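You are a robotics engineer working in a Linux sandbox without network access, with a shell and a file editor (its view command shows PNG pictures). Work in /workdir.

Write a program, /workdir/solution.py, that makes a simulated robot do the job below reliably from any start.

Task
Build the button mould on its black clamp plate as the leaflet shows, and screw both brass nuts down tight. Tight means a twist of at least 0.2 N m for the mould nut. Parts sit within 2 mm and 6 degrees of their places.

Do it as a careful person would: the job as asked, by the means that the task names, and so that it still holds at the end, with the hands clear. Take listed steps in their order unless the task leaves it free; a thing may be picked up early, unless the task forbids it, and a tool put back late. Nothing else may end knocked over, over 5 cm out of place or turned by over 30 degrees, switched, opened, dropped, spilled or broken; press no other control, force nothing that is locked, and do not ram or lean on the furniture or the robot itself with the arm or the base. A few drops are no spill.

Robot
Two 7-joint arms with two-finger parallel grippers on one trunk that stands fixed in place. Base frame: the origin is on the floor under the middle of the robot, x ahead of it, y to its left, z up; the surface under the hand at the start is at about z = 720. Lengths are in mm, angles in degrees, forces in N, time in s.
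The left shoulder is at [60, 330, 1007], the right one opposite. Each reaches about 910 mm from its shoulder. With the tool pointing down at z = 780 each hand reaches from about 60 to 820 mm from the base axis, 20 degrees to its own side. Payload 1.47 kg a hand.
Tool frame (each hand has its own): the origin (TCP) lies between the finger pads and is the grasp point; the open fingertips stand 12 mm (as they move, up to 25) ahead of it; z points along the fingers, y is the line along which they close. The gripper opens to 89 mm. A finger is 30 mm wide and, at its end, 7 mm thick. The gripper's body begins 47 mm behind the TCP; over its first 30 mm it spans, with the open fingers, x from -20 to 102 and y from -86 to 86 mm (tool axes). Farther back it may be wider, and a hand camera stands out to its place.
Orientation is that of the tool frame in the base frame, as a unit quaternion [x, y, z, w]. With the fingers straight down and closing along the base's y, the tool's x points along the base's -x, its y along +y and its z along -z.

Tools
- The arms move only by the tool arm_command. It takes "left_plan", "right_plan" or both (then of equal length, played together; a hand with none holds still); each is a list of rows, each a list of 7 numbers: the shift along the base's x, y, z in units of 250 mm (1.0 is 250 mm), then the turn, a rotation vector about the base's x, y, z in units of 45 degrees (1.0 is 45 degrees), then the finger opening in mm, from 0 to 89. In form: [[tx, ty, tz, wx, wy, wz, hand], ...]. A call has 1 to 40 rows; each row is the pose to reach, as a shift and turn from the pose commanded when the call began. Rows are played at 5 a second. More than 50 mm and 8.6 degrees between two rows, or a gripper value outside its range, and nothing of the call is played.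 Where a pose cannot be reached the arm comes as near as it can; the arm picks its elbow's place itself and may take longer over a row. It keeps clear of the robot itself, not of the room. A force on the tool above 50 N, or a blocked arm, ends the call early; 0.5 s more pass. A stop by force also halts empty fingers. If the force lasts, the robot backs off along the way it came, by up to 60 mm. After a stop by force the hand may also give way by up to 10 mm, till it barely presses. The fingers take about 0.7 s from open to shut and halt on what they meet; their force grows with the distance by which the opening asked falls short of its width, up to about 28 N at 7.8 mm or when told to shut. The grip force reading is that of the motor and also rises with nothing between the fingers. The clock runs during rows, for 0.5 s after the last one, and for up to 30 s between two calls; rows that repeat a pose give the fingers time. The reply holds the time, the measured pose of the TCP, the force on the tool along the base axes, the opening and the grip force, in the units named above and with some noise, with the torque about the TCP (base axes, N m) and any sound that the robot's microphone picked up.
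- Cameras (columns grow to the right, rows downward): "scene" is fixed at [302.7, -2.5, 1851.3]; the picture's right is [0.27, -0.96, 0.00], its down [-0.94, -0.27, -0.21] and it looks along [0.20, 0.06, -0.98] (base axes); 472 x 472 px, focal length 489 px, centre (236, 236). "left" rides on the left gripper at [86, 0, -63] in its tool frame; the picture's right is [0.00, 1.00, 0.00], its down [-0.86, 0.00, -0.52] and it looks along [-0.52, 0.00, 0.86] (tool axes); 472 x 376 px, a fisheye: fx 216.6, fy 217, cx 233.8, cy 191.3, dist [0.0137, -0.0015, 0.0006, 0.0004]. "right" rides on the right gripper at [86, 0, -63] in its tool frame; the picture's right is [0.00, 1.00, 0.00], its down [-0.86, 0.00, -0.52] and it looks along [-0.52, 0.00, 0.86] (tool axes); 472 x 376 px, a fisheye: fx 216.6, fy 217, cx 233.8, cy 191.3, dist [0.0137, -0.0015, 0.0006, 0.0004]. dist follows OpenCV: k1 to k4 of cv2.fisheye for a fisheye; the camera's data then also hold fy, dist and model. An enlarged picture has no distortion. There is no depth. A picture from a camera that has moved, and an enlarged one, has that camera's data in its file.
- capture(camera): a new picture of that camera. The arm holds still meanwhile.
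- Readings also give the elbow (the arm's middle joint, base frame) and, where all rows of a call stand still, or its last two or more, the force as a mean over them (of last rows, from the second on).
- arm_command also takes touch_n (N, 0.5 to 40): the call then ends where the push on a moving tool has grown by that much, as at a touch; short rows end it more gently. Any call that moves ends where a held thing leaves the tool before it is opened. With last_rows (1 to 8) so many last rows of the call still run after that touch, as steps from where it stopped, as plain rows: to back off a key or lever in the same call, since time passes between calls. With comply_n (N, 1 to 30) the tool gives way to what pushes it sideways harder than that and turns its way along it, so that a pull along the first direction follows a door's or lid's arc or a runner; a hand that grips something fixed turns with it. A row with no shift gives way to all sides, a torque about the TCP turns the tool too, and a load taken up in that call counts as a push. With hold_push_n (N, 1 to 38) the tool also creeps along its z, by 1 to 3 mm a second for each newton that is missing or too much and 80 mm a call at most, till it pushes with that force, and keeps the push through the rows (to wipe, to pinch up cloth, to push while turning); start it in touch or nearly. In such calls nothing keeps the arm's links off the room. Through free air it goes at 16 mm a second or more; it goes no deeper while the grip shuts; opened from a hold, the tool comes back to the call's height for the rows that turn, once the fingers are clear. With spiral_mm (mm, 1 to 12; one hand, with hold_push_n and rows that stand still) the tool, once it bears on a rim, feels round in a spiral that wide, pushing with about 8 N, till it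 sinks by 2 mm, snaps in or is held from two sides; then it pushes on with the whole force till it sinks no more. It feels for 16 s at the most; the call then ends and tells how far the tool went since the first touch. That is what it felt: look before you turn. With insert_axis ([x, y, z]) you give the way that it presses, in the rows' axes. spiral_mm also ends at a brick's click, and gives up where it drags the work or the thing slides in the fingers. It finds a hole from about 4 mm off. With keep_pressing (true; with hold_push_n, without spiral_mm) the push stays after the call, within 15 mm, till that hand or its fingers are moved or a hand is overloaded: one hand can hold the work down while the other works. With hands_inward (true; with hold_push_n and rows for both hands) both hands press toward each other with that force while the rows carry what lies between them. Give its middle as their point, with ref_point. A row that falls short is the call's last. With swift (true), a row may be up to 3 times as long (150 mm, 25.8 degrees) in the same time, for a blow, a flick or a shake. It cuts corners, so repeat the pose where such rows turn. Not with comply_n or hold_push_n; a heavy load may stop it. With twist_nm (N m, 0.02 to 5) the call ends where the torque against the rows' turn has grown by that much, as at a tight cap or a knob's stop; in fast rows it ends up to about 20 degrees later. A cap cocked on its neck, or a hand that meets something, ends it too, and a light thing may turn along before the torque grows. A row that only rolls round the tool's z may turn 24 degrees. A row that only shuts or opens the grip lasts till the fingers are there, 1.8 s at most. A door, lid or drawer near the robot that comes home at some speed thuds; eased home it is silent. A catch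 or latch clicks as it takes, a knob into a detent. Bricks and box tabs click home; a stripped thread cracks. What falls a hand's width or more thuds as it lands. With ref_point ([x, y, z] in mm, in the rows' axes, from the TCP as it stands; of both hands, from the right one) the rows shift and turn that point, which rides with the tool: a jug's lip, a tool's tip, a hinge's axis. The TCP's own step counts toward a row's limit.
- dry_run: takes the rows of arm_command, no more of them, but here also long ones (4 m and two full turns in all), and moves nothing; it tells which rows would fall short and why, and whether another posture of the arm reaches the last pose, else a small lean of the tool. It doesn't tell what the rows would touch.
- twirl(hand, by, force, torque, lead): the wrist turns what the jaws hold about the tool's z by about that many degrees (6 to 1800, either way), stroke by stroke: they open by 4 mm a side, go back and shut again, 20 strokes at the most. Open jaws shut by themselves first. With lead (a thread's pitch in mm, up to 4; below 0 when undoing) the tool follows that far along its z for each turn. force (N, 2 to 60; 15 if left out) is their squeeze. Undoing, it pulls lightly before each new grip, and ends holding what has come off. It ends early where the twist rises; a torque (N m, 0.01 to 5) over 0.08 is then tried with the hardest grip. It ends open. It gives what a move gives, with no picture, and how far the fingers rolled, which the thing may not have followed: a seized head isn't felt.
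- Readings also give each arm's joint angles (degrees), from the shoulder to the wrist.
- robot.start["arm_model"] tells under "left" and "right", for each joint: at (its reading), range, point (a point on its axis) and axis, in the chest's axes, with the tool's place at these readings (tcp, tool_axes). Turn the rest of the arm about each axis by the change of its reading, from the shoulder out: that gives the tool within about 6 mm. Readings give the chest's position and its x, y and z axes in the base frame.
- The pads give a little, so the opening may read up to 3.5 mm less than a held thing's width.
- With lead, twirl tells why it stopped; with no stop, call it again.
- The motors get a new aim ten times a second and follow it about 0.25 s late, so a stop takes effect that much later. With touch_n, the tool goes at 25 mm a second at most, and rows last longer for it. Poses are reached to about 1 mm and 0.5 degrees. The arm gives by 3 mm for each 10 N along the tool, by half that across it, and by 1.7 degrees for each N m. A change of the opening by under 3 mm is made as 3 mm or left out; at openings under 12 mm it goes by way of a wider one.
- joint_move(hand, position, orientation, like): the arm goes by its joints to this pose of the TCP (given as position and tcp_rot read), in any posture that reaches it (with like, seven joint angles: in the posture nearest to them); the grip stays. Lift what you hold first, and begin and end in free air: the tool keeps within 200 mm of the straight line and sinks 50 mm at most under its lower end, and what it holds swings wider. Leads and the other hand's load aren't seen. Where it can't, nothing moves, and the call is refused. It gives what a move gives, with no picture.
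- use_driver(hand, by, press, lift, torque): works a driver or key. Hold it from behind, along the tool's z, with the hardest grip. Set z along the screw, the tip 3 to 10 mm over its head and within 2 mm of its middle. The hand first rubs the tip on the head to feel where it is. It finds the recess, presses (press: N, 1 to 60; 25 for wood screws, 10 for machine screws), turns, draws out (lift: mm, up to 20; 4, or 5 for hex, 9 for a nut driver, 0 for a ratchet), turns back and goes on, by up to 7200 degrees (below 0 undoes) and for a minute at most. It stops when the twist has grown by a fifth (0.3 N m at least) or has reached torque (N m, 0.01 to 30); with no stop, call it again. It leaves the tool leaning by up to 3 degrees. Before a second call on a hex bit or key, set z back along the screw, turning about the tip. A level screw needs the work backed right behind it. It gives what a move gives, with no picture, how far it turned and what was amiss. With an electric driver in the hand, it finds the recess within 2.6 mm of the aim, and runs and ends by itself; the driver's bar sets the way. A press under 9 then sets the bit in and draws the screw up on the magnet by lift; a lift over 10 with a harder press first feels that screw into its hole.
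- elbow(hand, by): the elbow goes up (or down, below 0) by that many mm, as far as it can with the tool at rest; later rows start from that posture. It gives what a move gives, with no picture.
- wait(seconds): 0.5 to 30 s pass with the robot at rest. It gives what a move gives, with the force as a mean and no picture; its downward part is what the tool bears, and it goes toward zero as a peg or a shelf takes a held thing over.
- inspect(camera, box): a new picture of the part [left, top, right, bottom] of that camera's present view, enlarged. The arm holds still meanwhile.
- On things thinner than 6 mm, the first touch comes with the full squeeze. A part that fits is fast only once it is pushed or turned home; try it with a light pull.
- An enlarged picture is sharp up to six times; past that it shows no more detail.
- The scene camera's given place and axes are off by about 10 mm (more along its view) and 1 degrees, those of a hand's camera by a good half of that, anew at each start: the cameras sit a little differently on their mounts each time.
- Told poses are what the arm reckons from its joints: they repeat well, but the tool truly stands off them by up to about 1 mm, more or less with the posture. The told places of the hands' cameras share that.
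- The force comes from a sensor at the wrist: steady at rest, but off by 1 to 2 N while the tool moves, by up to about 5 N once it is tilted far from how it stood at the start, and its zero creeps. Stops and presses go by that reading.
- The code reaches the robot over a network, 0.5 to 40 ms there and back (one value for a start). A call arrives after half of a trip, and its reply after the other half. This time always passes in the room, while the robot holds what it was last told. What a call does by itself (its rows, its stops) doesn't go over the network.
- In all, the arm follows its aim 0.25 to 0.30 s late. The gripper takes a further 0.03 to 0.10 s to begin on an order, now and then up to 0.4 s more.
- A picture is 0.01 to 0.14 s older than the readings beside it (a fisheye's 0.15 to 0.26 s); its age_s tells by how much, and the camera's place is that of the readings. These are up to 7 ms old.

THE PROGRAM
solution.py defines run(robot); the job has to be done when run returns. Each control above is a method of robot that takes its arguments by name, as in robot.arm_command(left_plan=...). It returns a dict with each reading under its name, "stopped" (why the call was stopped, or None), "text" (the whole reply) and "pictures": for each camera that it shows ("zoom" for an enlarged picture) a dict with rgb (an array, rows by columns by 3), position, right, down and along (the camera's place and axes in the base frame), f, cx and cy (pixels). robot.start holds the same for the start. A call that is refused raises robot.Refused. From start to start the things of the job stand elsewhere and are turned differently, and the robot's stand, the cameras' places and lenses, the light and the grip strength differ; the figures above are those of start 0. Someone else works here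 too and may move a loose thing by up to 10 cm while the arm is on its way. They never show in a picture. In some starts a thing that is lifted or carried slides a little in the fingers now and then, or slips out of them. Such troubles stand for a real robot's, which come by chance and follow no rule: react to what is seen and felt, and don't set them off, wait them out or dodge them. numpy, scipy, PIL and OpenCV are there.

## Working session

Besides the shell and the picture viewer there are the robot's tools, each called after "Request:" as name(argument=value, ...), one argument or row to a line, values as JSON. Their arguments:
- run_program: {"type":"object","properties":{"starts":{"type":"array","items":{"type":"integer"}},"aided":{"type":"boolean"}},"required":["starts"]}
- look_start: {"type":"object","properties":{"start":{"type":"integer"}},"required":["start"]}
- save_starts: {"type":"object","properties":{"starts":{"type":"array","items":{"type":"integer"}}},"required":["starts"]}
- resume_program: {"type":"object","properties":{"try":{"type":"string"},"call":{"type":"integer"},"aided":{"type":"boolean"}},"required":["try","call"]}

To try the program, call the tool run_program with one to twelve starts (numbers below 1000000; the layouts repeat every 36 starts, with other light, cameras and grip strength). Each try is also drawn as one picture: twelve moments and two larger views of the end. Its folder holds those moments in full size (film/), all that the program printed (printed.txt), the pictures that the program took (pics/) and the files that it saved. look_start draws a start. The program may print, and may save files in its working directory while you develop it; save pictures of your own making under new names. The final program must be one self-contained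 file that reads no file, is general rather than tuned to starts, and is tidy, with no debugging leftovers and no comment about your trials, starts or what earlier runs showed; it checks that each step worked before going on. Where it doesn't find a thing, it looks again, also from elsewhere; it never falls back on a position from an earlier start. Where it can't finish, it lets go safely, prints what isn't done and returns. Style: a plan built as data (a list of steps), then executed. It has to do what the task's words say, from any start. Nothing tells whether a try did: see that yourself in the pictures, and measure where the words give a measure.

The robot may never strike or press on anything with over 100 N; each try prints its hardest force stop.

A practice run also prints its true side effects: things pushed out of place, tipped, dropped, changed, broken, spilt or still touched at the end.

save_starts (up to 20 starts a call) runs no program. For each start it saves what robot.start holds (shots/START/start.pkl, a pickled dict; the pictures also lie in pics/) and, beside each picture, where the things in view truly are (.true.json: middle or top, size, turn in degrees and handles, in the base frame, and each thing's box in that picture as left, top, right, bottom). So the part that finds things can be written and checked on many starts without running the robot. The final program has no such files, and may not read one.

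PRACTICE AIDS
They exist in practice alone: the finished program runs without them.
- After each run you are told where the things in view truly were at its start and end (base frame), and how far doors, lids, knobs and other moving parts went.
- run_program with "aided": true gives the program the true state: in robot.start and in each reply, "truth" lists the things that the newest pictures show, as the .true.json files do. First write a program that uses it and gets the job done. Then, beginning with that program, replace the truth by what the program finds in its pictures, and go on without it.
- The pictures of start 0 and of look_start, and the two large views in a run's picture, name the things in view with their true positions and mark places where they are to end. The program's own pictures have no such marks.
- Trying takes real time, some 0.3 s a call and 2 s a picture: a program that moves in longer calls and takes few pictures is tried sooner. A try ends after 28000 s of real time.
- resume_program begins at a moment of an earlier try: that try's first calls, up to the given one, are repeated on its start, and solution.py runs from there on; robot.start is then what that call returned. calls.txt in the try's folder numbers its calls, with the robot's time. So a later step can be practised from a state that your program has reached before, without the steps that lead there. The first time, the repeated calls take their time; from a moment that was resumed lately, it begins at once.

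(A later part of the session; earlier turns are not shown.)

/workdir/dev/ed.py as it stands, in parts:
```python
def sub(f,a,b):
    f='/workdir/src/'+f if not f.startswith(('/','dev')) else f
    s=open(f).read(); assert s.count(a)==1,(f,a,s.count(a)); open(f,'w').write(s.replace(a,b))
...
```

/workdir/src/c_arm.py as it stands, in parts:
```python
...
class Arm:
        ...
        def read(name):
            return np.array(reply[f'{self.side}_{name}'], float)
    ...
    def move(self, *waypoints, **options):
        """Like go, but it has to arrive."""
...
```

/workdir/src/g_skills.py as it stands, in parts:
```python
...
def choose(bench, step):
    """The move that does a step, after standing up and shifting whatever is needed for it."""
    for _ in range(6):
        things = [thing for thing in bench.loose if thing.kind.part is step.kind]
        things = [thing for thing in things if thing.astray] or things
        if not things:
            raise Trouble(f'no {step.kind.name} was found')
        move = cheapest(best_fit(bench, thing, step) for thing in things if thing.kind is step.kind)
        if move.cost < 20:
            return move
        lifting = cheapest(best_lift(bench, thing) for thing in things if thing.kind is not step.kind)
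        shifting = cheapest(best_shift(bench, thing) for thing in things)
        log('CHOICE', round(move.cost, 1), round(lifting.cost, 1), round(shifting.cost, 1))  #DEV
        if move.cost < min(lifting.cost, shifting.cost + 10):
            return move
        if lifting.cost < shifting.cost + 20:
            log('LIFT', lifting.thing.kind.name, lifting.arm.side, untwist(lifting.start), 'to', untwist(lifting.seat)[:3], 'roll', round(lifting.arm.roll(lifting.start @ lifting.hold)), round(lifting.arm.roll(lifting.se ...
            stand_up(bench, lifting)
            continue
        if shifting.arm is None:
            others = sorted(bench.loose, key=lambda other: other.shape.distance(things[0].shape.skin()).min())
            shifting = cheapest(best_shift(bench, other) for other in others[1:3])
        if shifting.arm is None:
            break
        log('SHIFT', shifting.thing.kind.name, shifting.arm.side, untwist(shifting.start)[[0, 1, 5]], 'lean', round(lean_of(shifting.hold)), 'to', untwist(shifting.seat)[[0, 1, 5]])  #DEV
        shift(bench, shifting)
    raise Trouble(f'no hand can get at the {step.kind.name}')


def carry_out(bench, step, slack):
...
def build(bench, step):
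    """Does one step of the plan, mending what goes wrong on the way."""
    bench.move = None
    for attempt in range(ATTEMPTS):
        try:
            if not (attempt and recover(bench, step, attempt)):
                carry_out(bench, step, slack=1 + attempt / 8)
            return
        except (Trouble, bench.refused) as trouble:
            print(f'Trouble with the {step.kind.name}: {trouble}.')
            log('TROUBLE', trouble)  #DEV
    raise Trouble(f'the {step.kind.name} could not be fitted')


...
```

```bash
cd /workdir && cat src/b_shapes.py dev/hooks.py dev/build.py dev/sum.sh dev/stock.py dev/q3.py dev/x2.py; ls
```

```text
# ------------------------------------------------------------------------------------ shapes

@dataclass
class Solid:
    """A box, or a drum round its z, given by its middle and its half sizes."""
    frame: np.ndarray
    half: np.ndarray
    drum: bool = False

    def moved(self, frame):
        return Solid(frame @ self.frame, self.half, self.drum)

    def hides(self, eye, points, margin):
        back = inv(self.frame)
        start, half = carry(back, points), self.half + margin
        way = carry(back, eye) - start
        way[np.abs(way) < 1e-9] = 1e-9
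        ends = np.sort([(-half - start) / way, (half - start) / way], axis=0)
        if self.drum:
            length = (way[:, :2] ** 2).sum(1)
            middle = -(start * way)[:, :2].sum(1) / length
            chord = middle ** 2 - ((start[:, :2] ** 2).sum(1) - half[0] ** 2) / length
            ends[:, :, 0] = ends[:, :, 1] = middle + np.sqrt(np.maximum(chord, 0)) * [[-1], [1]]
        return np.maximum(ends[0].max(1), 0) < np.minimum(ends[1].min(1), 1)

    def distance(self, points):
        local = np.abs(carry(inv(self.frame), points))
        if self.drum:
            local[:, 0], local[:, 1] = norm(local[:, :2], axis=1), 0
        out = local - self.half
        return norm(np.maximum(out, 0), axis=1) + np.minimum(out.max(1), 0)

    def skin(self):
        step = max(3.0, self.half.max() / 25)
        grid = np.stack(np.meshgrid(*(np.linspace(-1, 1, int(2 * h / step) + 2) for h in self.half)), -1)
        grid = grid[np.abs(grid).max(-1) > 0.999]
        if self.drum:
            flat = grid[:, :2]
            flat *= np.abs(flat).max(1, keepdims=True) / np.maximum(norm(flat, axis=1, keepdims=True), 1e-9)
        return carry(self.frame, grid * self.half)

    def sides(self, eye):
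        """The two lines that bound a drum as this eye sees it."""
        seen, (radius, _, high) = carry(inv(self.frame), eye), self.half
        if norm(seen[:2]) < 1.5 * radius:
            return np.zeros((0, 2, 3))
        angles = np.arctan2(seen[1], seen[0]) + np.array([1, -1]) * np.arccos(radius / norm(seen[:2]))
        return np.vstack([stroke(*carry(self.frame, [(x, y, -high), (x, y, high)]))
                          for x, y in radius * np.c_[np.cos(angles), np.sin(angles)]])


def stroke(start, end):
    """Points along a straight edge, each with the edge's direction."""
    way = np.subtract(end, start)
    count = int(np.clip(norm(way) / 1.5, 2, 60))
    points = start + (np.arange(count)[:, None] + 0.5) / count * way
    return np.stack([points, np.tile(way / norm(way), (count, 1))], 1)


def between(low, high):
    return Solid(pose(np.add(low, high) / 2), np.abs(np.subtract(high, low)) / 2)


@dataclass
class Shape:
    """Edges to look for and solids that are in the way. The origin is under the middle."""
    edges: np.ndarray = field(default_factory=lambda: np.zeros((0, 2, 3)))
    solids: tuple = ()

    def __add__(self, other):
        return Shape(np.vstack([self.edges, other.edges]), self.solids + other.solids)

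    def moved(self, frame):
        edges = self.edges @ frame[:3, :3].T
        edges[:, 0] += frame[:3, 3]
        return Shape(edges, tuple(solid.moved(frame) for solid in self.solids))

    def at(self, *places):
        return sum((self.moved(pose((*place, 0)[:3])) for place in places), Shape())

    def paired(self, x, y=0):
        return self.at((x, y), (-x, -y))

    def hides(self, eye, points, margin):
        hidden = np.zeros(len(points), bool)
        for solid in self.solids:
            hidden |= solid.hides(eye, points, margin)
        return hidden

    def distance(self, points):
        return np.min([solid.distance(points) for solid in self.solids], axis=0)

    def skin(self):
        return np.vstack([solid.skin() for solid in self.solids])

    def visible(self, eye):
        edges = np.vstack([self.edges, *(solid.sides(eye) for solid in self.solids if solid.drum)])
        return edges[~self.hides(eye, edges[:, 0], -0.25)]


def circle(radius, z):
    angles = np.linspace(0, 2 * np.pi, max(20, int(4 * radius)), endpoint=False)
    out = np.c_[np.cos(angles), np.sin(angles), 0 * angles]
    return Shape(np.stack([radius * out + (0, 0, z), np.cross((0, 0, 1), out)], 1))


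def polygon(corners):
    corners = np.array(corners, float)
    return Shape(np.vstack([stroke(a, b) for a, b in zip(corners, np.roll(corners, 1, 0))]))


def rectangle(length, width, z):
    return polygon([(a * length / 2, b * width / 2, z) for a, b in ((1, 1), (1, -1), (-1, -1), (-1, 1))])


def block(length, width, height, bevel=0.0):
    solid = between((-length / 2, -width / 2, 0), (length / 2, width / 2, height))
    return rectangle(length - 2 * bevel, width - 2 * bevel, height) + Shape(solids=(solid,))


def plate(length, width, height):
    return block(length, width, height) + rectangle(length, width, 0)


def drum(radius, low, high, chamfer=0.0):
    solid = Solid(pose((0, 0, (low + high) / 2)), np.array([radius, radius, (high - low) / 2]), True)
    return Shape(solids=(solid,)) + circle(radius - chamfer, high)


def fingertip(opening):
    """How far the fingertips stand ahead of the TCP."""
    return np.sqrt(55 ** 2 - (opening / 2 - 9.035) ** 2) - 30.04


def hand(opening, closing_to=None):
    """The gripper with its camera, in the tool frame."""
    boxes = [((-20, -50, -62), (20, 50, -47)), ((-30, -54, -100), (30, 54, -62)),
             ((-38, -50, -220), (38, 50, -100)), ((-52, -18, -122), (-30, 18, -80)),
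             ((30, -10, -130), (60, 10, -90)), ((55, -10, -105), (80, 10, -68))]
    tip = fingertip(closing_to or opening)
    for side in (1, -1):
        for wide, inner, outer, back, front in ((15, 0, 7, -38, 0), (10, 7, 14, -20, -4), (12, 7, 20, -38, -20),
                                                (16, 0, 27, -58, -38), (8, 22, 44, -85, -48)):
            boxes.append(((-wide, side * (opening / 2 + inner), tip + back),
                          (wide, side * (opening / 2 + outer), tip + front)))
    boxes.append(((74, -13, -95), (112, 13, -55)))
    return Shape(solids=tuple(between(low, high) for low, high in boxes))


# ---- dev hooks
import json, os, pickle, time, traceback
np.set_printoptions(precision=2, suppress=True, linewidth=200)
CFG = json.loads('''@CFG@''')
LOGF = open('log.txt', 'w'); ST = dict(calls=0, clock=0.0, pics=0, truth=None, t0=time.time()); VIEWS = []
os.makedirs('ov', exist_ok=True)
def log(*a): print(f"[{ST['calls']} {ST['clock']:.0f}]", *a, file=LOGF, flush=True)
CASES = []
def show(view, tag, *items, hiding=Shape()):
    CASES.append((view.call, tag, next((k for k in KINDS if KINDS[k].shape is items[0][0]), None), items[0][1], [(s.frame, s.half, s.drum) for s in hiding.solids]))
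    im = view.rgb.copy(); sc = 1.5
    im = cv2.resize(im, None, fx=sc, fy=sc, interpolation=cv2.INTER_CUBIC)
    for sh, T in items:
        e = sh.visible(carry(inv(T), view.camera[:3, 3])); X = carry(T, e[:, 0]); X = X[view.clear(X, hiding)]
        for u in (view.pixels(carry(inv(view.camera), X)) + .5) * sc - .5:
            cv2.circle(im, (int(round(u[0] * 8)), int(round(u[1] * 8))), 5, (0, 255, 255), -1, cv2.LINE_AA, 3)
    cv2.imwrite(f"ov/{view.call:04d}_{tag}.jpg", im[..., ::-1], [cv2.IMWRITE_JPEG_QUALITY, 88])
_vi = View.__init__
def _view_init(self, picture, arm):
    _vi(self, picture, arm); self.call = ST['calls']; self.pic, self.at, self.opening = picture, arm.tool, arm.opening
    VIEWS.append(dict({k: v for k, v in picture.items() if k != 'rgb'}, call=self.call, side=arm.side, opening=arm.opening, mount=arm.mount, tool=arm.tool))
View.__init__ = _view_init
class Spy:
    def __init__(s, r): s.r = r; s.start = r.start; s.Refused = r.Refused
    def __getattr__(s, n):
        def call(**k):
            ST['calls'] += 1
            reply = getattr(s.r, n)(**k)
            ST['clock'] = reply.get('clock', ST['clock'])
            if reply.get('truth'): ST['truth'] = reply['truth']
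            txt = reply['text']
            if reply.get('stopped') and 'as much as was asked' not in str(reply['stopped']) and 'bears again' not in str(reply['stopped']): log('    !stopped', n, reply['stopped'])
            for key in reply:
                if 'sound' in key or 'heard' in key: log('    !sound', reply[key])
            print(ST['calls'], n, txt, file=RAW, flush=True)
            return reply
        return call
RAW = open('raw.txt', 'w')
KINDS = {k.name: k for k in [CLAMP, RACK, STAND, LEAFLET] + [s.kind for s in PLAN]}
KINDS.update({i: k for i, k in enumerate(FALLEN)})
def _key(k): return FALLEN.index(k) if k in FALLEN else k.name
def checkpoint(b):
    pickle.dump(dict(arms=[(a.mount, a.table_chroma, a.aim, a.asked, b.clamp[a], a.tool, a.opening, a.joints) for a in b.arms],
                     fixtures=[(t.kind.name, t.pose) for t in b.fixtures], loose=[(_key(t.kind), t.pose) for t in b.loose],
                     done=len(PLAN) - len(b.todo), calls=ST['calls']), open(f"state_{len(PLAN) - len(b.todo):02d}.pkl", 'wb'))
    log('checkpoint', len(PLAN) - len(b.todo), 'real', round(time.time() - ST['t0']), 'cpu', round(time.process_time()))
    if len(PLAN) - len(b.todo) >= CFG.get('stop', 99): raise SystemError('dev stop')
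def restore(b):
    if not CFG.get('state'): return False
    s = pickle.load(open(CFG['state'], 'rb'))
    for a, v in zip(b.arms, s['arms']): a.mount, a.table_chroma, a.aim, a.asked, b.clamp[a] = v[:5]
    b.fixtures = [Thing(KINDS[k], p) for k, p in s['fixtures']]; b.leaflet, b.rack = b.fixtures[:2]
    b.loose = [Thing(KINDS[k], p) for k, p in s['loose']]; b.todo = PLAN[s['done']:]; ST['calls'] = s['calls']
    for st in PLAN[:s['done']]: b.mould = b.mould + st.kind.shape.moved(pose(st.seat))
    return True
def truth(robot, side, *names):
    t = robot.capture(camera=side).get('truth') or []
    return [(x['name'], x['centre'], x.get('yaw'), x.get('tilt')) for x in t if any(n in x['name'] for n in names) and 'centre' in x]
_cal = Bench.calibrate
def _calibrate(self, arm, clamp):
    _cal(self, arm, clamp); log('calibrated', arm.side, untwist(arm.mount), untwist(self.clamp[arm]))
Bench.calibrate = _calibrate
def _wrap(name):
    f = getattr(Bench, name)
    def g(self, *a):
        old = list(self.loose); n = ST['calls']
        f(self, *a)
        log('stock', len(self.loose), 'of', len(self.todo), 'gone', [t.kind.name for t in old if t not in self.loose], 'new', [(t.kind.name, *np.round(untwist(t.pose)[[0, 1, 2, 5]]).astype(int).tolist()) for t in self.loose if t not in old and name == 'search'])
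    setattr(Bench, name, g)
_wrap('take_stock'); _wrap('search')
def dump(b, scans):
    pickle.dump(dict(scans=[([v.call for v in views], low, high) for views, low, high in scans], old=[(_key(t.kind), t.pose) for t in b.loose], done=len(PLAN) - len(b.todo)), open(f"stock_{ST['calls']:04d}.pkl", 'wb'))
def versus(kind, place):
    t = [x for x in ST['truth'] or [] if 'centre' in x and kind.part.name.split()[-1] in x['name']]
    if not t: return ''
    mid = carry(place @ getattr(kind, 'rest', np.eye(4)), (0, 0, kind.part.height / 2))
    x = min(t, key=lambda x: norm(mid - x['centre']))
    return f"truth {(np.array(x['centre']) - mid) @ place[:3, :3]} tilt {x.get('tilt')}"
_run = run
def run(robot):
    if CFG.get('state'):
        s0 = pickle.load(open(os.path.dirname(CFG['state']) + '/start.pkl', 'rb'))
        for k in ('pictures', 'arm_model', 'chest position'): robot.start[k] = s0[k]
    pickle.dump(dict(robot.start), open('start.pkl', 'wb'))
    try:
        if CFG.get('exp'): exec(open(CFG['exp']).read(), globals()); exp(Spy(robot))
        else: _run(Spy(robot))
    except Exception as e:
        log(traceback.format_exc()); print('EXC', repr(e))
        try: robot.inspect(camera='scene', box=[120, 100, 380, 360])
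        except Exception: pass
    log('end real', round(time.time() - ST['t0']), 'cpu', round(time.process_time()))
    pickle.dump(VIEWS, open('views.pkl', 'wb')); pickle.dump(CASES, open('cases.pkl', 'wb'))
"""build.py final | dev [json cfg]"""
import glob, sys, json, pickle
src = ''.join(open(f).read() for f in sorted(glob.glob('/workdir/src/*.py')))
if sys.argv[1] == 'final':
    out = ''.join(l for l in src.replace("        if not restore(bench):  #DEV\n    ", "").splitlines(True) if not l.rstrip().endswith('#DEV'))
else:
    cfg = json.loads(sys.argv[2]) if len(sys.argv) > 2 else {}
    out = src + open('/workdir/dev/hooks.py').read().replace('@CFG@', json.dumps(cfg))
    if cfg.get('state'): print('resume at call', pickle.load(open(cfg['state'], 'rb'))['calls'])
compile(out, 'solution.py', 'exec')
open('/workdir/solution.py', 'w').write(out); print(len(out.splitlines()), 'lines')
#!/bin/bash
# brief summary of runs
for d in "$@"; do echo "== $d"; grep -E "SLID|TROUBLE|MISS|TOUCH|!stopped|!sound|LIFT|SHIFT|GIVING|tighten|feel_round|Traceback|end real|stock .* new \[\(" $d/log.txt | grep -v "twist at the wrist rose" | cut -c1-${W:-190} | head -${N:-30}; done
exec(open('/workdir/dev/lib.py').read())
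KINDS={k.name:k for k in [CLAMP,RACK,STAND,LEAFLET]+[s.kind for s in PLAN]}; KINDS.update(dict(enumerate(FALLEN)))
def log(*a): print(*a)
def show(*a,**k): pass
class FakeRobot:
    Refused=KeyError
    def __init__(s,start): s.start=start
def bench_of(state):
    import os
    s=pickle.load(open(state,'rb')); b=Bench(FakeRobot(pickle.load(open(os.path.dirname(state)+'/start.pkl','rb'))))
    for a,v in zip(b.arms,s['arms']): a.mount,a.table_chroma,a.aim,a.asked,b.clamp[a]=v[:5]
    b.fixtures=[Thing(KINDS[k],p) for k,p in s['fixtures']]; b.leaflet,b.rack=b.fixtures[:2]
    b.loose=[Thing(KINDS[k],p) for k,p in s['loose']]; b.todo=PLAN[s['done']:]
    for st in PLAN[:s['done']]: b.mould=b.mould+st.kind.shape.moved(pose(st.seat))
    return b
def views_of(b,f):
    d=pickle.load(open(f,'rb')); V=[]
    for pic,side,at,op in d['views']:
        a=b.arms[SIDES.index(side)]; a.tool,a.opening=at,op; V.append(View(pic,a))
    return V,d
def crops(V,thing,half=35,n=4,out=220,overlay=True,hiding=Shape()):
    ims=[]
    for v in V:
        if v.shows(thing.top[None],20)[0]:
            c=carry(inv(v.camera),(thing.top+thing.pose[:3,3])/2); u=v.pixels(c); r=half*v.focal/c[2]; s=out/(2*r)
            M=np.array([[s,0,out/2-s*u[0]],[0,s,out/2-s*u[1]]]); im=cv2.warpAffine(v.rgb,M,(out,out),flags=cv2.INTER_CUBIC)
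            if overlay:
                e=thing.kind.shape.visible(carry(inv(thing.pose),v.camera[:3,3])); X=carry(thing.pose,e[:,0]); X=X[v.clear(X,hiding)]
                for p in v.pixels(carry(inv(v.camera),X))@M[:,:2].T+M[:,2]: cv2.circle(im,(int(p[0]*8),int(p[1]*8)),5,(0,255,255),-1,cv2.LINE_AA,3)
            ims.append(im)
    return (ims+[np.zeros((out,out,3),np.uint8)]*n)[:n]

def dump(*a): pass
class Run:
    def __init__(s,name):
        s.dir=glob.glob(f'/workdir/runs/{name}')[0]; s.meta=pickle.load(open(s.dir+'/views.pkl','rb'))
        s.files=sorted(glob.glob(s.dir+'/pics/*_zoom.png'),key=lambda f:int(f.split('/')[-1].split('_')[0]))
        s.index={m['call']:i for i,m in enumerate(s.meta)}
        s.b=bench_of(sorted(glob.glob(s.dir+'/state_*.pkl'))[0])
    def view(s,call,b=None):
        i=s.index[call]; m=s.meta[i]; a=(b or s.b).arms[SIDES.index(m['side'])]; a.tool,a.opening=m['tool'],m['opening']
        return View(dict(m,rgb=cv2.imread(s.files[i])[...,::-1].copy()),a)
    def cases(s,*tags):
        return [(c,t,KINDS.get(k),p,Shape(solids=tuple(Solid(*x) for x in h))) for c,t,k,p,h in pickle.load(open(s.dir+'/cases.pkl','rb')) if t in tags]
exec(open('/workdir/dev/stock.py').read())
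import re
def versus(*a): return ''
rows=[]
for name in sys.argv[1:]:
    R=Run(name); tr={}
    for l in open(R.dir+'/log.txt'):
        m=re.match(r'\[(\d+) .*(noted|in hand|SLID).*truth \[(.*)\]',l)
        if m: tr[int(m[1])]=np.array(m[3].split(),float)
    g=None
    for c,tag,kind,p,hid in R.cases('note','hand'):
        v=R.view(c)
        T=inv(v.tool)@p@pose(tr[c]) if c in tr else None
        if tag=='note':
            g=Grip.__new__(Grip); g.kind=kind; g.held=first=inv(v.tool)@p; g.outline=as_seen(v,Thing(kind,p),hid); T0=T; continue
        try: g.held=g.slid(v,hid)
        except Trouble: print(name,c,kind.name,'LOST'); continue
        d=untwist(inv(first)@g.held); old=untwist(inv(first)@inv(v.tool)@p)
        td=(inv(first)[:3,:3]@(T-T0)[:3,3]) if T is not None and T0 is not None else np.zeros(3)
        rows.append((kind.name,*d,g.dbg[3]))
        if np.abs(d[:3]).max()>0.7 or np.abs(td).max()>2.2 or g.dbg[3]<0.7: print(name,c,kind.name,d[[0,1,2,4]],g.dbg,'old',old[[0,2,4]],'true',td)
for k in PARTS:
    a=np.array([r[1:] for r in rows if r[0]==k.name]); print(k.name,len(a),'median abs',np.median(np.abs(a),0),'min share',a[:,-1].min())
def nut_yaw(arm, tool):
    t = arm.robot.capture(camera=arm.side).get('truth') or []
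    t = [x for x in t if 'nut' in x['name']]
    t = [x for x in t if norm(np.array(x.get('centre', x.get('top')))[:2] - tool[:2, 3]) < 8]
    return t and (t[0].get('yaw'), t[0].get('centre'))
NUTS = []
def screw_down(arm, tool):
    NUTS.append(1)
    for _ in range(5):
        reply = arm.take(arm.robot.twirl(hand=arm.side, by=1800, force=15, torque=0.07, lead=PITCH))
        arm.aim, arm.asked = arm.tool, arm.opening
        if reply['stopped']: break
    log('X seat', nut_yaw(arm, tool))
    def turn(a): return tool @ twist([0, 0, 0, 0, 0, a])
    def stroke(step, **k):
        arm.move(turn(-35)); arm.fingers(0)
        s = arm.play([turn(a) for a in np.arange(-35 + step, 36, step)], **k)
        at = untwist(inv(tool) @ arm.tool)[5]
        arm.aim = turn(at); arm.fingers(35)
        log('X stroke', step, k, bool(s), round(at + 35, 1), nut_yaw(arm, tool))
    def static():
        arm.move(turn(-35)); idle = np.mean([arm.rest().moment[2] for _ in range(10)]); arm.fingers(0)
        for a in np.arange(-32, 10, 3):
            arm.play([turn(a)] * 2); m = [arm.moment[2] - idle] + [arm.rest().moment[2] - idle for _ in range(5)]
            log('X  static', a + 35, round(np.mean(m), 3), np.array(m), arm.opening, nut_yaw(arm, tool))
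        arm.fingers(35)
    def tw(**k):
        arm.move(turn(0))
        reply = arm.take(arm.robot.twirl(hand=arm.side, **k)); arm.aim, arm.asked = arm.tool, arm.opening
        log('X twirl', k, reply['fingers rolled'], reply['strokes'], reply['stopped'], nut_yaw(arm, tool))
    if len(NUTS) == 1:
        static()
        for t in (0.2, 0.25, 0.3, 0.35): stroke(2, twist_nm=t)
        stroke(8); stroke(23); stroke(23)
        tw(by=90, force=60, torque=1.0)
    else:
        for t in (0.12, 0.16, 0.2, 0.24, 0.28, 0.32): stroke(2, twist_nm=t)
        tw(by=90, force=60, torque=0.25); tw(by=90, force=60, torque=0.3); tw(by=90, force=60, torque=0.4)
        stroke(23); stroke(23)
def exp(robot):
    global PLAN
    full = PLAN
    b = Bench(robot); b.explore()
    b.todo = [s for s in PLAN if s.kind in (RISER, CORE, CAVITY, NUT)] + [s for s in PLAN if s.kind not in (RISER, CORE, CAVITY, NUT)]
    for _ in range(6):
        step = b.todo[0]; build(b, step); b.mould += step.kind.shape.moved(pose(step.seat)); b.todo.pop(0)
dev
pics
runs
shots
solution.py
src
start0
```

```bash
cd /workdir && ls runs | tail -15; for d in runs/024*; do echo $d; grep -E "STEP|hidden" $d/log.txt | awk '/STEP/{name=$4" "$5} /hidden/{c[name]++} END{for(k in c) printf "%s:%d ", k, c[k]; print ""}'; done; grep -A14 "STEP ejector pin" runs/024_s7*/log.txt runs/024*7/log.txt 2>/dev/null | cut -c1-200 | head -40
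```

```text
020_start2
021_start2
021_start3
022_start2
022_start4
022_start5
022_start6
023_start2
023_start5
024_start10
024_start11
024_start6
024_start7
024_start8
024_start9
runs/024_start10
return spring:2 retainer plate:1 ejector pin:2 
runs/024_start11
return spring:2 retainer plate:1 ejector pin:1 
runs/024_start6
return spring:2 retainer plate:1 
runs/024_start7
return spring:4 retainer plate:1 core insert:1 ejector plate:1 ejector pin:2 
runs/024_start8
return spring:2 retainer plate:1 ejector pin:2 
runs/024_start9
return spring:3 retainer plate:1 ejector pin:2 
runs/024_start7/log.txt:[110 176] STEP ejector pin (17, 0, 20) left 2.0 [735.8   82.85 724.   -14.98] lean 10 hold [-4.28  0.   68.86] yaw at seat 0
runs/024_start7/log.txt-[112 180]   overhead [-0.36 -0.71 -0.  ] 0.98
runs/024_start7/log.txt-[115 186]   hover [-0.29 -0.14 -0.  ] 0.96
runs/024_start7/log.txt-[117 190]   shut 5.9 [-0.06  0.04 -0.36  0.29  0.14  0.03] [ 0.  -0.3  0.3] [0.05 0.02 0.  ]
runs/024_start7/log.txt-[118 190]   hidden
runs/024_start7/log.txt-[121 194]   mould [ 0.24 -0.27  0.06] 0.89 at point [0.25 0.24]
runs/024_start7/log.txt-[124 200]   in hand [ 0.03  0.11  0.15  0.01 -0.03 -0.07] (0, 0, 0, 1.0) 5.9 truth [-0.4  -0.12 -0.24] tilt 0
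runs/024_start7/log.txt-[126 204]     down [ 0.38 -0.83  0.28] [-0.5  0.1  4.2] [0.06 0.02 0.01]
runs/024_start7/log.txt-[127 204]   in hand [-0.12  0.02  0.04  0.01  0.11 -0.08] (0, 0, 0, 1.0) 5.9 truth [ 0.33  0.51 -0.09] tilt 0
runs/024_start7/log.txt-[127 204]     lowered [ 0.52 -0.74  0.34  0.08 -0.11 -0.17]
runs/024_start7/log.txt-[132 210]   check 0 [-1.13  0.01 -0.82  0.22  1.11  0.  ] 0.95
runs/024_start7/log.txt-[132 210] checkpoint 2 real 268 cpu 55
runs/024_start7/log.txt:[132 210] STEP ejector pin (-17, 0, 20) right 3.4 [735.66  34.98 724.    30.02] lean 20 hold [-8.42  0.   70.27] yaw at seat 0
runs/024_start7/log.txt-[135 218]   overhead [-0.98 -0.03 -0.  ] 0.98
runs/024_start7/log.txt-[138 223]   hover [-0.22  0.16 -0.  ] 1.0
runs/024_start7/log.txt-[140 227]   shut 5.9 [-0.17  0.35  0.02 -0.01 -0.35 -0.09] [-0.2  0.3  0.3] [-0.07 -0.05  0.  ]
runs/024_start7/log.txt-[141 227]   hidden
runs/024_start7/log.txt-[144 231]   mould [ 0.24 -0.37 -0.37] 0.94 at point [0.26 0.24]
runs/024_start7/log.txt-[147 238]   in hand [-0.14 -0.1   0.07 -0.03  0.11  0.08] (0, 0, 0, 0.98) 5.9 truth [ 1.    0.11 -0.8 ] tilt 0
runs/024_start7/log.txt-[149 241]     down [0.64 0.14 0.38] [-1.5  0.   4.1] [-0.04 -0.06  0.  ]
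runs/024_start7/log.txt-[150 241]   in hand [-0.51 -0.04 -0.07 -0.03  0.43  0.07] (0, 0, 0, 1.0) 5.9 truth [ 0.58 -0.65 -0.05] tilt 0
runs/024_start7/log.txt-[150 241]     lowered [ 0.04  0.13  0.3  -0.02  0.5   0.19]
runs/024_start7/log.txt-[155 247]   check 0 [ 0.84  0.16  0.7  -0.04 -0.12  0.  ] 1.0
runs/024_start7/log.txt-[155 247] checkpoint 3 real 293 cpu 56
runs/024_start7/log.txt-[155 247] STEP retainer plate (0, 0, 24) left 5.7 [445.86 361.18 720.   -77.86] lean 0 hold [ 0.    0.   25.09] yaw at seat -90
runs/024_start7/log.txt-[158 255]   overhead [ 0.52  0.41 -0.02] 1.0
runs/024_start7/log.txt-[161 263]   hover [ 0.19 -0.26 -0.01] 1.0
```

```bash
cd /workdir && cat dev/ed.py && python - <<'E'
exec(open('dev/ed.py').read())
sub('src/g_skills.py', "carry_out(bench, step, slack=1 + attempt / 8)", "carry_out(bench, step, slack=1.3 + attempt / 16)")
sub('src/g_skills.py', """    for _ in range(6):
        things = [thing for""", """    for tries in range(6):
        things = [thing for""")
sub('src/g_skills.py', "if move.cost < 20:", "if move.cost < 20 + 25 * tries:")
E
python dev/build.py dev '{}'
```

```text
def sub(f,a,b):
    f='/workdir/src/'+f if not f.startswith(('/','dev')) else f
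    s=open(f).read(); assert s.count(a)==1,(f,a,s.count(a)); open(f,'w').write(s.replace(a,b))
def cut(f,a,b,new):
    f='/workdir/src/'+f if not f.startswith(('/','dev')) else f
    s=open(f).read(); i=s.index(a); j=s.index(b,i+1) if b else len(s); open(f,'w').write(s[:i]+new+s[j:])
1642 linesTraceback (most recent call last):
  File "<stdin>", line 2, in <module>
  File "<string>", line 3, in sub
FileNotFoundError: [Errno 2] No such file or directory: '/workdir/src/src/g_skills.py'
```

```bash
cd /workdir && python - <<'E'
exec(open('dev/ed.py').read())
sub('g_skills.py', "carry_out(bench, step, slack=1 + attempt / 8)", "carry_out(bench, step, slack=1.3 + attempt / 16)")
sub('g_skills.py', """    for _ in range(6):
        things = [thing for""", """    for tries in range(6):
        things = [thing for""")
sub('g_skills.py', "if move.cost < 20:", "if move.cost < 20 + 25 * tries:")
E
python dev/build.py dev '{}'
```

```text
1642 lines
```

Request:
run_program(
  starts=[6,0,1,12,13,14],
  aided=true,
)

```text
start 6: the program ran to its end; ended at 2039 s after 1198 calls; force stops 0; side effects: none; picture: runs/025_start6/film.png
truly, at the start (base frame, mm): ejector plate middle [509.0, -3.0, 725.0], turned 76.0 degrees; retainer plate middle [513.0, 173.0, 725.0], turned -98.0 degrees; core plate middle [713.0, 147.0, 729.0], turned -70.0 degrees; cavity plate middle [518.0, -181.0, 731.0], turned -14.0 degrees; riser block middle [645.0, 272.0, 738.0], turned -64.0 degrees; ejector pin middle [835.0, -18.0, 754.0], turned -90.0 degrees; return spring middle [575.0, 289.0, 728.0], turned 95.0 degrees; core insert middle [620.0, -10.0, 730.0], turned 119.0 degrees; guide pillar middle [605.0, -115.0, 738.0], turned 178.0 degrees; riser block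 middle [882.0, 121.0, 738.0], turned -162.0 degrees; ejector pin middle [835.0, -66.0, 754.0], turned -90.0 degrees; return spring middle [701.0, 35.0, 728.0], turned 162.0 degrees; core insert middle [637.0, -187.0, 730.0], turned -82.0 degrees; guide pillar middle [541.0, -335.0, 738.0], turned 136.0 degrees; sprue bush middle [598.0, -350.0, 737.0], turned -126.0 degrees; locating ring middle [743.0, -310.0, 725.0], turned 68.0 degrees
truly, at the end (base frame, mm): ejector plate middle [710.0, -100.0, 739.0], turned 90.0 degrees; retainer plate middle [710.0, -99.0, 749.0], turned -90.0 degrees; core plate middle [711.0, -100.0, 779.0], turned -90.0 degrees; cavity plate middle [710.0, -100.0, 799.0], turned 90.0 degrees; riser block middle [710.0, -37.0, 752.0], turned 90.0 degrees; return spring middle [710.0, -137.0, 762.0], turned 139.0 degrees; core insert middle [711.0, -82.0, 790.0], turned 130.0 degrees; guide pillar middle [726.0, -149.0, 792.0], turned -151.0 degrees; riser block middle [711.0, -162.0, 752.0], turned -90.0 degrees; core insert middle [711.0, -116.0, 790.0], turned -8.0 degrees; guide pillar middle [694.0, -51.0, 792.0], turned 167.0 degrees; sprue bush middle [710.0, -100.0, 805.0], turned -111.0 degrees; locating ring middle [711.0, -100.0, 815.0], turned 83.0 degrees; mould nut middle [445.0, 30.0, 727.0], turned -62.0 degrees; mould nut middle [769.0, -415.0, 727.0], turned 24.0 degrees
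Trouble with the riser block: the left hand did not get there (stopped in row 5 (left hand): the held thing left the tool; the commanded pose is now the measured one).
Trouble with the cavity plate: the cavity plate has moved.
Trouble with the mould nut: no hand can get at the mould nut.
Trouble with the mould nut: the left hand did not get there (stopped in row 4 (left hand): the held thing left the tool; the commanded pose is now the measured one).
Trouble with the mould nut: no hand can get at the mould nut.
Trouble with the mould nut: no hand can get at the mould nut.
Trouble with the mould nut: the right hand did not get there (stopped in row 5 (right hand): the held thing left the tool; the commanded pose is now the measured one).
Trouble with the mould nut: no hand can get at the mould nut.
Trouble with the mould nut: no hand can get at the mould nut.
Trouble with the mould nut: the right hand did not get there (stopped in row 4 (right hand): the held thing left the tool; the commanded pose is now the measured one).
Trouble with the mould nut: no hand can get at the mould nut.
Giving up: the mould nut could not be fitted.
Not done: the mould nut at (63, 0, 90) on the clamp plate.
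Not done: the mould nut at (-63, 0, 90) on the clamp plate.

start 0: the program ran to its end; ended at 1445 s after 712 calls; force stops 0; side effects: none; picture: runs/025_start0/film.png
truly, at the start (base frame, mm): ejector plate middle [343.0, 226.0, 725.0], turned -14.0 degrees; retainer plate middle [615.0, 475.0, 725.0], turned -145.0 degrees; core plate middle [578.0, 262.0, 729.0], turned 164.0 degrees; cavity plate middle [572.0, -297.0, 731.0], turned -164.0 degrees; riser block middle [762.0, 376.0, 738.0], turned 140.0 degrees; ejector pin middle [735.0, 132.0, 754.0], turned -90.0 degrees; return spring middle [674.0, -97.0, 728.0], turned -150.0 degrees; core insert middle [371.0, -15.0, 730.0], turned -139.0 degrees; guide pillar middle [711.0, -209.0, 738.0], turned -102.0 degrees; riser block middle [734.0, 213.0, 738.0], turned -170.0 degrees; ejector pin middle [735.0, 84.0, 754.0], turned -90.0 degrees; return spring middle [485.0, -148.0, 728.0], turned -48.0 degrees; core insert middle [864.0, -176.0, 730.0], turned 170.0 degrees; guide pillar middle [450.0, 86.0, 738.0], turned 80.0 degrees; sprue bush middle [672.0, -4.0, 737.0], turned 141.0 degrees; locating ring middle [632.0, -182.0, 725.0], turned -56.0 degrees
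truly, at the end (base frame, mm): ejector plate middle [610.0, 50.0, 739.0], turned -90.0 degrees; retainer plate middle [610.0, 50.0, 749.0], turned 90.0 degrees; core plate middle [610.0, 50.0, 779.0], turned 90.0 degrees; cavity plate middle [610.0, 50.0, 799.0], turned -90.0 degrees; riser block middle [610.0, -13.0, 752.0], turned 90.0 degrees; core insert middle [610.0, 67.0, 790.0], turned -124.0 degrees; guide pillar middle [626.0, 1.0, 792.0], turned -73.0 degrees; riser block middle [610.0, 113.0, 752.0], turned 90.0 degrees; return spring middle [611.0, 88.0, 762.0], turned 27.0 degrees; sprue bush middle [611.0, 50.0, 805.0], turned 174.0 degrees; locating ring middle [611.0, 50.0, 815.0], turned -41.0 degrees; mould nut middle [610.0, -13.0, 816.0], turned 149.0 degrees; mould nut middle [610.0, 113.0, 816.0], turned 105.0 degrees
Trouble with the return spring: the left hand did not get there (stopped in row 10 (left hand): the held thing left the tool; the commanded pose is now the measured one).
Trouble with the return spring: the right hand did not get there (stopped in row 13 (right hand): the held thing left the tool; the commanded pose is now the measured one).
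Trouble with the return spring: the fingers missed the fallen return spring.
Trouble with the return spring: the fingers missed the fallen return spring.
Trouble with the return spring: the fingers missed the fallen return spring.
The mould is built and both nuts are tight.

start 1: the program ran to its end; ended at 1179 s after 553 calls; force stops 0; side effects: none; picture: runs/025_start1/film.png
truly, at the start (base frame, mm): ejector plate middle [381.0, 263.0, 725.0], turned -82.0 degrees; retainer plate middle [348.0, 448.0, 725.0], turned 170.0 degrees; core plate middle [620.0, 387.0, 729.0], turned -80.0 degrees; cavity plate middle [386.0, 59.0, 731.0], turned -82.0 degrees; riser block middle [745.0, 389.0, 738.0], turned -80.0 degrees; return spring middle [466.0, 308.0, 728.0], turned -140.0 degrees; core insert middle [677.0, 57.0, 730.0], turned 115.0 degrees; guide pillar middle [683.0, 136.0, 738.0], turned 146.0 degrees; riser block middle [505.0, 376.0, 738.0], turned -84.0 degrees; return spring middle [789.0, -9.0, 728.0], turned 25.0 degrees; core insert middle [438.0, -99.0, 730.0], turned 71.0 degrees; guide pillar middle [535.0, 283.0, 738.0], turned 75.0 degrees; sprue bush middle [565.0, -248.0, 737.0], turned -108.0 degrees; locating ring middle [700.0, -139.0, 725.0], turned -50.0 degrees; mould nut middle [623.0, -77.0, 727.0], turned 88.0 degrees; mould nut middle [459.0, -255.0, 727.0], turned -4.0 degrees
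truly, at the end (base frame, mm): ejector plate middle [610.0, 100.0, 739.0], turned -90.0 degrees; retainer plate middle [610.0, 100.0, 749.0], turned 90.0 degrees; core plate middle [610.0, 100.0, 779.0], turned -90.0 degrees; cavity plate middle [610.0, 100.0, 799.0], turned -90.0 degrees; riser block middle [610.0, 37.0, 752.0], turned -90.0 degrees; return spring middle [611.0, 138.0, 762.0], turned 131.0 degrees; core insert middle [611.0, 83.0, 790.0], turned 55.0 degrees; guide pillar middle [626.0, 51.0, 792.0], turned -153.0 degrees; riser block middle [611.0, 163.0, 752.0], turned 90.0 degrees; core insert middle [610.0, 117.0, 790.0], turned 55.0 degrees; sprue bush middle [610.0, 100.0, 805.0], turned -79.0 degrees; locating ring middle [610.0, 101.0, 815.0], turned -19.0 degrees; mould nut middle [610.0, 163.0, 816.0], turned 67.0 degrees; mould nut middle [610.0, 37.0, 816.0], turned -10.0 degrees
The mould is built and both nuts are tight.

start 12: the program ran to its end; ended at 467 s after 304 calls; force stops 0; side effects: none; picture: runs/025_start12/film.png
truly, at the start (base frame, mm): ejector plate middle [452.0, 172.0, 725.0], turned 48.0 degrees; retainer plate middle [739.0, 184.0, 725.0], turned 111.0 degrees; core plate middle [606.0, 338.0, 729.0], turned -22.0 degrees; cavity plate middle [575.0, -395.0, 731.0], turned -94.0 degrees; riser block middle [493.0, 48.0, 738.0], turned 58.0 degrees; ejector pin middle [735.0, 32.0, 754.0], turned -90.0 degrees; return spring middle [690.0, -230.0, 728.0], turned 135.0 degrees; core insert middle [309.0, -304.0, 730.0], turned 134.0 degrees; guide pillar middle [621.0, 132.0, 738.0], turned -68.0 degrees; riser block middle [692.0, 79.0, 738.0], turned 93.0 degrees; ejector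 pin middle [735.0, -16.0, 754.0], turned -90.0 degrees; return spring middle [521.0, -131.0, 728.0], turned -179.0 degrees; core insert middle [658.0, -389.0, 730.0], turned -32.0 degrees; guide pillar middle [622.0, -208.0, 738.0], turned -57.0 degrees; sprue bush middle [669.0, -77.0, 737.0], turned -87.0 degrees; locating ring middle [437.0, -75.0, 725.0], turned -168.0 degrees
truly, at the end (base frame, mm): ejector plate middle [610.0, -50.0, 739.0], turned -90.0 degrees; retainer plate middle [739.0, 184.0, 725.0], turned 111.0 degrees; core plate middle [606.0, 338.0, 729.0], turned -22.0 degrees; cavity plate middle [575.0, -395.0, 731.0], turned -94.0 degrees; riser block middle [493.0, 48.0, 738.0], turned 58.0 degrees; ejector pin middle [761.0, 27.0, 737.0], turned -52.0 degrees; return spring middle [690.0, -230.0, 728.0], turned 135.0 degrees; core insert middle [309.0, -304.0, 730.0], turned 134.0 degrees; guide pillar middle [621.0, 132.0, 738.0], turned -68.0 degrees; riser block middle [692.0, 79.0, 738.0], turned 93.0 degrees; ejector pin middle [610.0, -33.0, 770.0], turned -89.0 degrees; return spring middle [521.0, -131.0, 728.0], turned -179.0 degrees; core insert middle [658.0, -389.0, 730.0], turned -32.0 degrees; guide pillar middle [622.0, -208.0, 738.0], turned -57.0 degrees; sprue bush middle [669.0, -77.0, 737.0], turned -87.0 degrees; locating ring middle [437.0, -75.0, 725.0], turned -168.0 degrees
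Trouble with the ejector pin: the right hand did not get there (stopped in row 3 (right hand): the held thing left the tool; the commanded pose is now the measured one).
Trouble with the ejector pin: the left hand did not get there (stopped in row 6 (left hand): the held thing left the tool; the commanded pose is now the measured one).
Trouble with the ejector pin: no ejector pin was found.
Trouble with the ejector pin: the left hand did not get there (out of reach).
Trouble with the ejector pin: the left hand did not get there (out of reach).
Trouble with the ejector pin: the left hand did not get there (out of reach).
Trouble with the ejector pin: the left hand did not get there (out of reach).
Trouble with the ejector pin: the left hand did not get there (out of reach).
Trouble with the ejector pin: the left hand did not get there (out of reach).
Trouble with the ejector pin: the left hand did not get there (out of reach).
Giving up: the ejector pin could not be fitted.
Going home by the joints: the left hand did not get there (out of reach).
Not done: the ejector pin at (-17, 0, 20) on the clamp plate.
Not done: the retainer plate at (0, 0, 24) on the clamp plate.
Not done: the return spring at (38, 0, 34) on the clamp plate.
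Not done: the return spring at (-38, 0, 34) on the clamp plate.
Not done: the riser block at (63, 0, 14) on the clamp plate.
Not done: the riser block at (-63, 0, 14) on the clamp plate.
Not done: the core plate at (0, 0, 50) on the clamp plate.
Not done: the core insert at (17, 0, 60) on the clamp plate.
Not done: the core insert at (-17, 0, 60) on the clamp plate.
Not done: the guide pillar at (49, 16, 54) on the clamp plate.
Not done: the guide pillar at (-49, -16, 54) on the clamp plate.
Not done: the cavity plate at (0, 0, 68) on the clamp plate.
Not done: the sprue bush at (0, 0, 68) on the clamp plate.
Not done: the locating ring at (0, 0, 90) on the clamp plate.
Not done: the mould nut at (63, 0, 90) on the clamp plate.
Not done: the mould nut at (-63, 0, 90) on the clamp plate.

start 13: the program ran to its end; ended at 1359 s after 658 calls; force stops 0; side effects: none; picture: runs/025_start13/film.png
truly, at the start (base frame, mm): ejector plate middle [444.0, 206.0, 725.0], turned 91.0 degrees; retainer plate middle [611.0, 422.0, 725.0], turned -51.0 degrees; core plate middle [651.0, 261.0, 729.0], turned -75.0 degrees; cavity plate middle [684.0, -107.0, 731.0], turned -21.0 degrees; riser block middle [558.0, 216.0, 738.0], turned -165.0 degrees; ejector pin middle [785.0, 132.0, 754.0], turned -90.0 degrees; return spring middle [529.0, 159.0, 728.0], turned 153.0 degrees; core insert middle [561.0, 25.0, 730.0], turned 130.0 degrees; guide pillar middle [731.0, 54.0, 738.0], turned -131.0 degrees; riser block middle [777.0, 309.0, 738.0], turned 81.0 degrees; ejector pin middle [785.0, 84.0, 754.0], turned -90.0 degrees; return spring middle [540.0, -202.0, 728.0], turned 9.0 degrees; core insert middle [734.0, -211.0, 730.0], turned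 -10.0 degrees; guide pillar middle [566.0, -118.0, 738.0], turned -169.0 degrees; sprue bush middle [553.0, 119.0, 737.0], turned -44.0 degrees; locating ring middle [628.0, -255.0, 725.0], turned 84.0 degrees
truly, at the end (base frame, mm): ejector plate middle [660.0, 51.0, 739.0], turned 90.0 degrees; retainer plate middle [660.0, 50.0, 749.0], turned -90.0 degrees; core plate middle [660.0, 50.0, 779.0], turned -90.0 degrees; cavity plate middle [660.0, 50.0, 799.0], turned 90.0 degrees; riser block middle [660.0, 113.0, 752.0], turned 90.0 degrees; ejector pin middle [661.0, 67.0, 770.0], turned -75.0 degrees; return spring middle [661.0, 88.0, 762.0], turned 137.0 degrees; core insert middle [661.0, 67.0, 790.0], turned 115.0 degrees; guide pillar middle [676.0, 1.0, 792.0], turned -72.0 degrees; riser block middle [660.0, -12.0, 752.0], turned 90.0 degrees; ejector pin middle [661.0, 33.0, 770.0], turned -75.0 degrees; return spring middle [661.0, 12.0, 762.0], turned -46.0 degrees; core insert middle [661.0, 33.0, 790.0], turned 50.0 degrees; guide pillar middle [644.0, 99.0, 792.0], turned -169.0 degrees; sprue bush middle [660.0, 50.0, 805.0], turned -44.0 degrees; locating ring middle [661.0, 50.0, 815.0], turned 114.0 degrees
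Trouble with the return spring: the return spring has moved.
Trouble with the cavity plate: the right hand did not get there (stopped in row 10 (right hand): the held thing left the tool; the commanded pose is now the measured one).
Trouble with the cavity plate: the cavity plate has moved.
Trouble with the cavity plate: the cavity plate is not where it was.
Trouble with the mould nut: the right hand did not get there (stopped in row 9 (right hand): the held thing left the tool; the commanded pose is now the measured one).
The mould is built and both nuts are tight.

start 14: the program ran to its end; ended at 1202 s after 560 calls; force stops 0; side effects: none; picture: runs/025_start14/film.png
truly, at the start (base frame, mm): ejector plate middle [340.0, -7.0, 725.0], turned 61.0 degrees; retainer plate middle [385.0, 229.0, 725.0], turned 87.0 degrees; core plate middle [521.0, 92.0, 729.0], turned -86.0 degrees; cavity plate middle [593.0, -385.0, 731.0], turned -93.0 degrees; riser block middle [604.0, 257.0, 738.0], turned 56.0 degrees; ejector pin middle [735.0, -18.0, 754.0], turned -90.0 degrees; return spring middle [789.0, 240.0, 728.0], turned -29.0 degrees; core insert middle [644.0, 31.0, 730.0], turned 97.0 degrees; guide pillar middle [692.0, 75.0, 738.0], turned -63.0 degrees; riser block middle [613.0, 180.0, 738.0], turned -73.0 degrees; ejector pin middle [735.0, -66.0, 754.0], turned -90.0 degrees; return spring middle [515.0, -167.0, 728.0], turned -42.0 degrees; core insert middle [734.0, 90.0, 730.0], turned -118.0 degrees; guide pillar middle [691.0, -209.0, 738.0], turned -157.0 degrees; sprue bush middle [627.0, -265.0, 737.0], turned -65.0 degrees; locating ring middle [748.0, -331.0, 725.0], turned 124.0 degrees
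truly, at the end (base frame, mm): ejector plate middle [610.0, -100.0, 739.0], turned 90.0 degrees; retainer plate middle [610.0, -100.0, 749.0], turned 90.0 degrees; core plate middle [610.0, -100.0, 779.0], turned -90.0 degrees; cavity plate middle [610.0, -100.0, 799.0], turned 90.0 degrees; riser block middle [610.0, -163.0, 752.0], turned -90.0 degrees; core insert middle [610.0, -82.0, 790.0], turned 98.0 degrees; guide pillar middle [594.0, -51.0, 792.0], turned -62.0 degrees; riser block middle [610.0, -37.0, 752.0], turned -90.0 degrees; return spring middle [611.0, -62.0, 762.0], turned -86.0 degrees; core insert middle [611.0, -117.0, 790.0], turned -163.0 degrees; guide pillar middle [626.0, -149.0, 792.0], turned -108.0 degrees; sprue bush middle [610.0, -100.0, 805.0], turned -35.0 degrees; locating ring middle [611.0, -99.0, 815.0], turned 169.0 degrees; mould nut middle [610.0, -163.0, 816.0], turned 100.0 degrees; mould nut middle [610.0, -37.0, 816.0], turned 147.0 degrees
Trouble with the return spring: the return spring has moved.
The mould is built and both nuts are tight.
```

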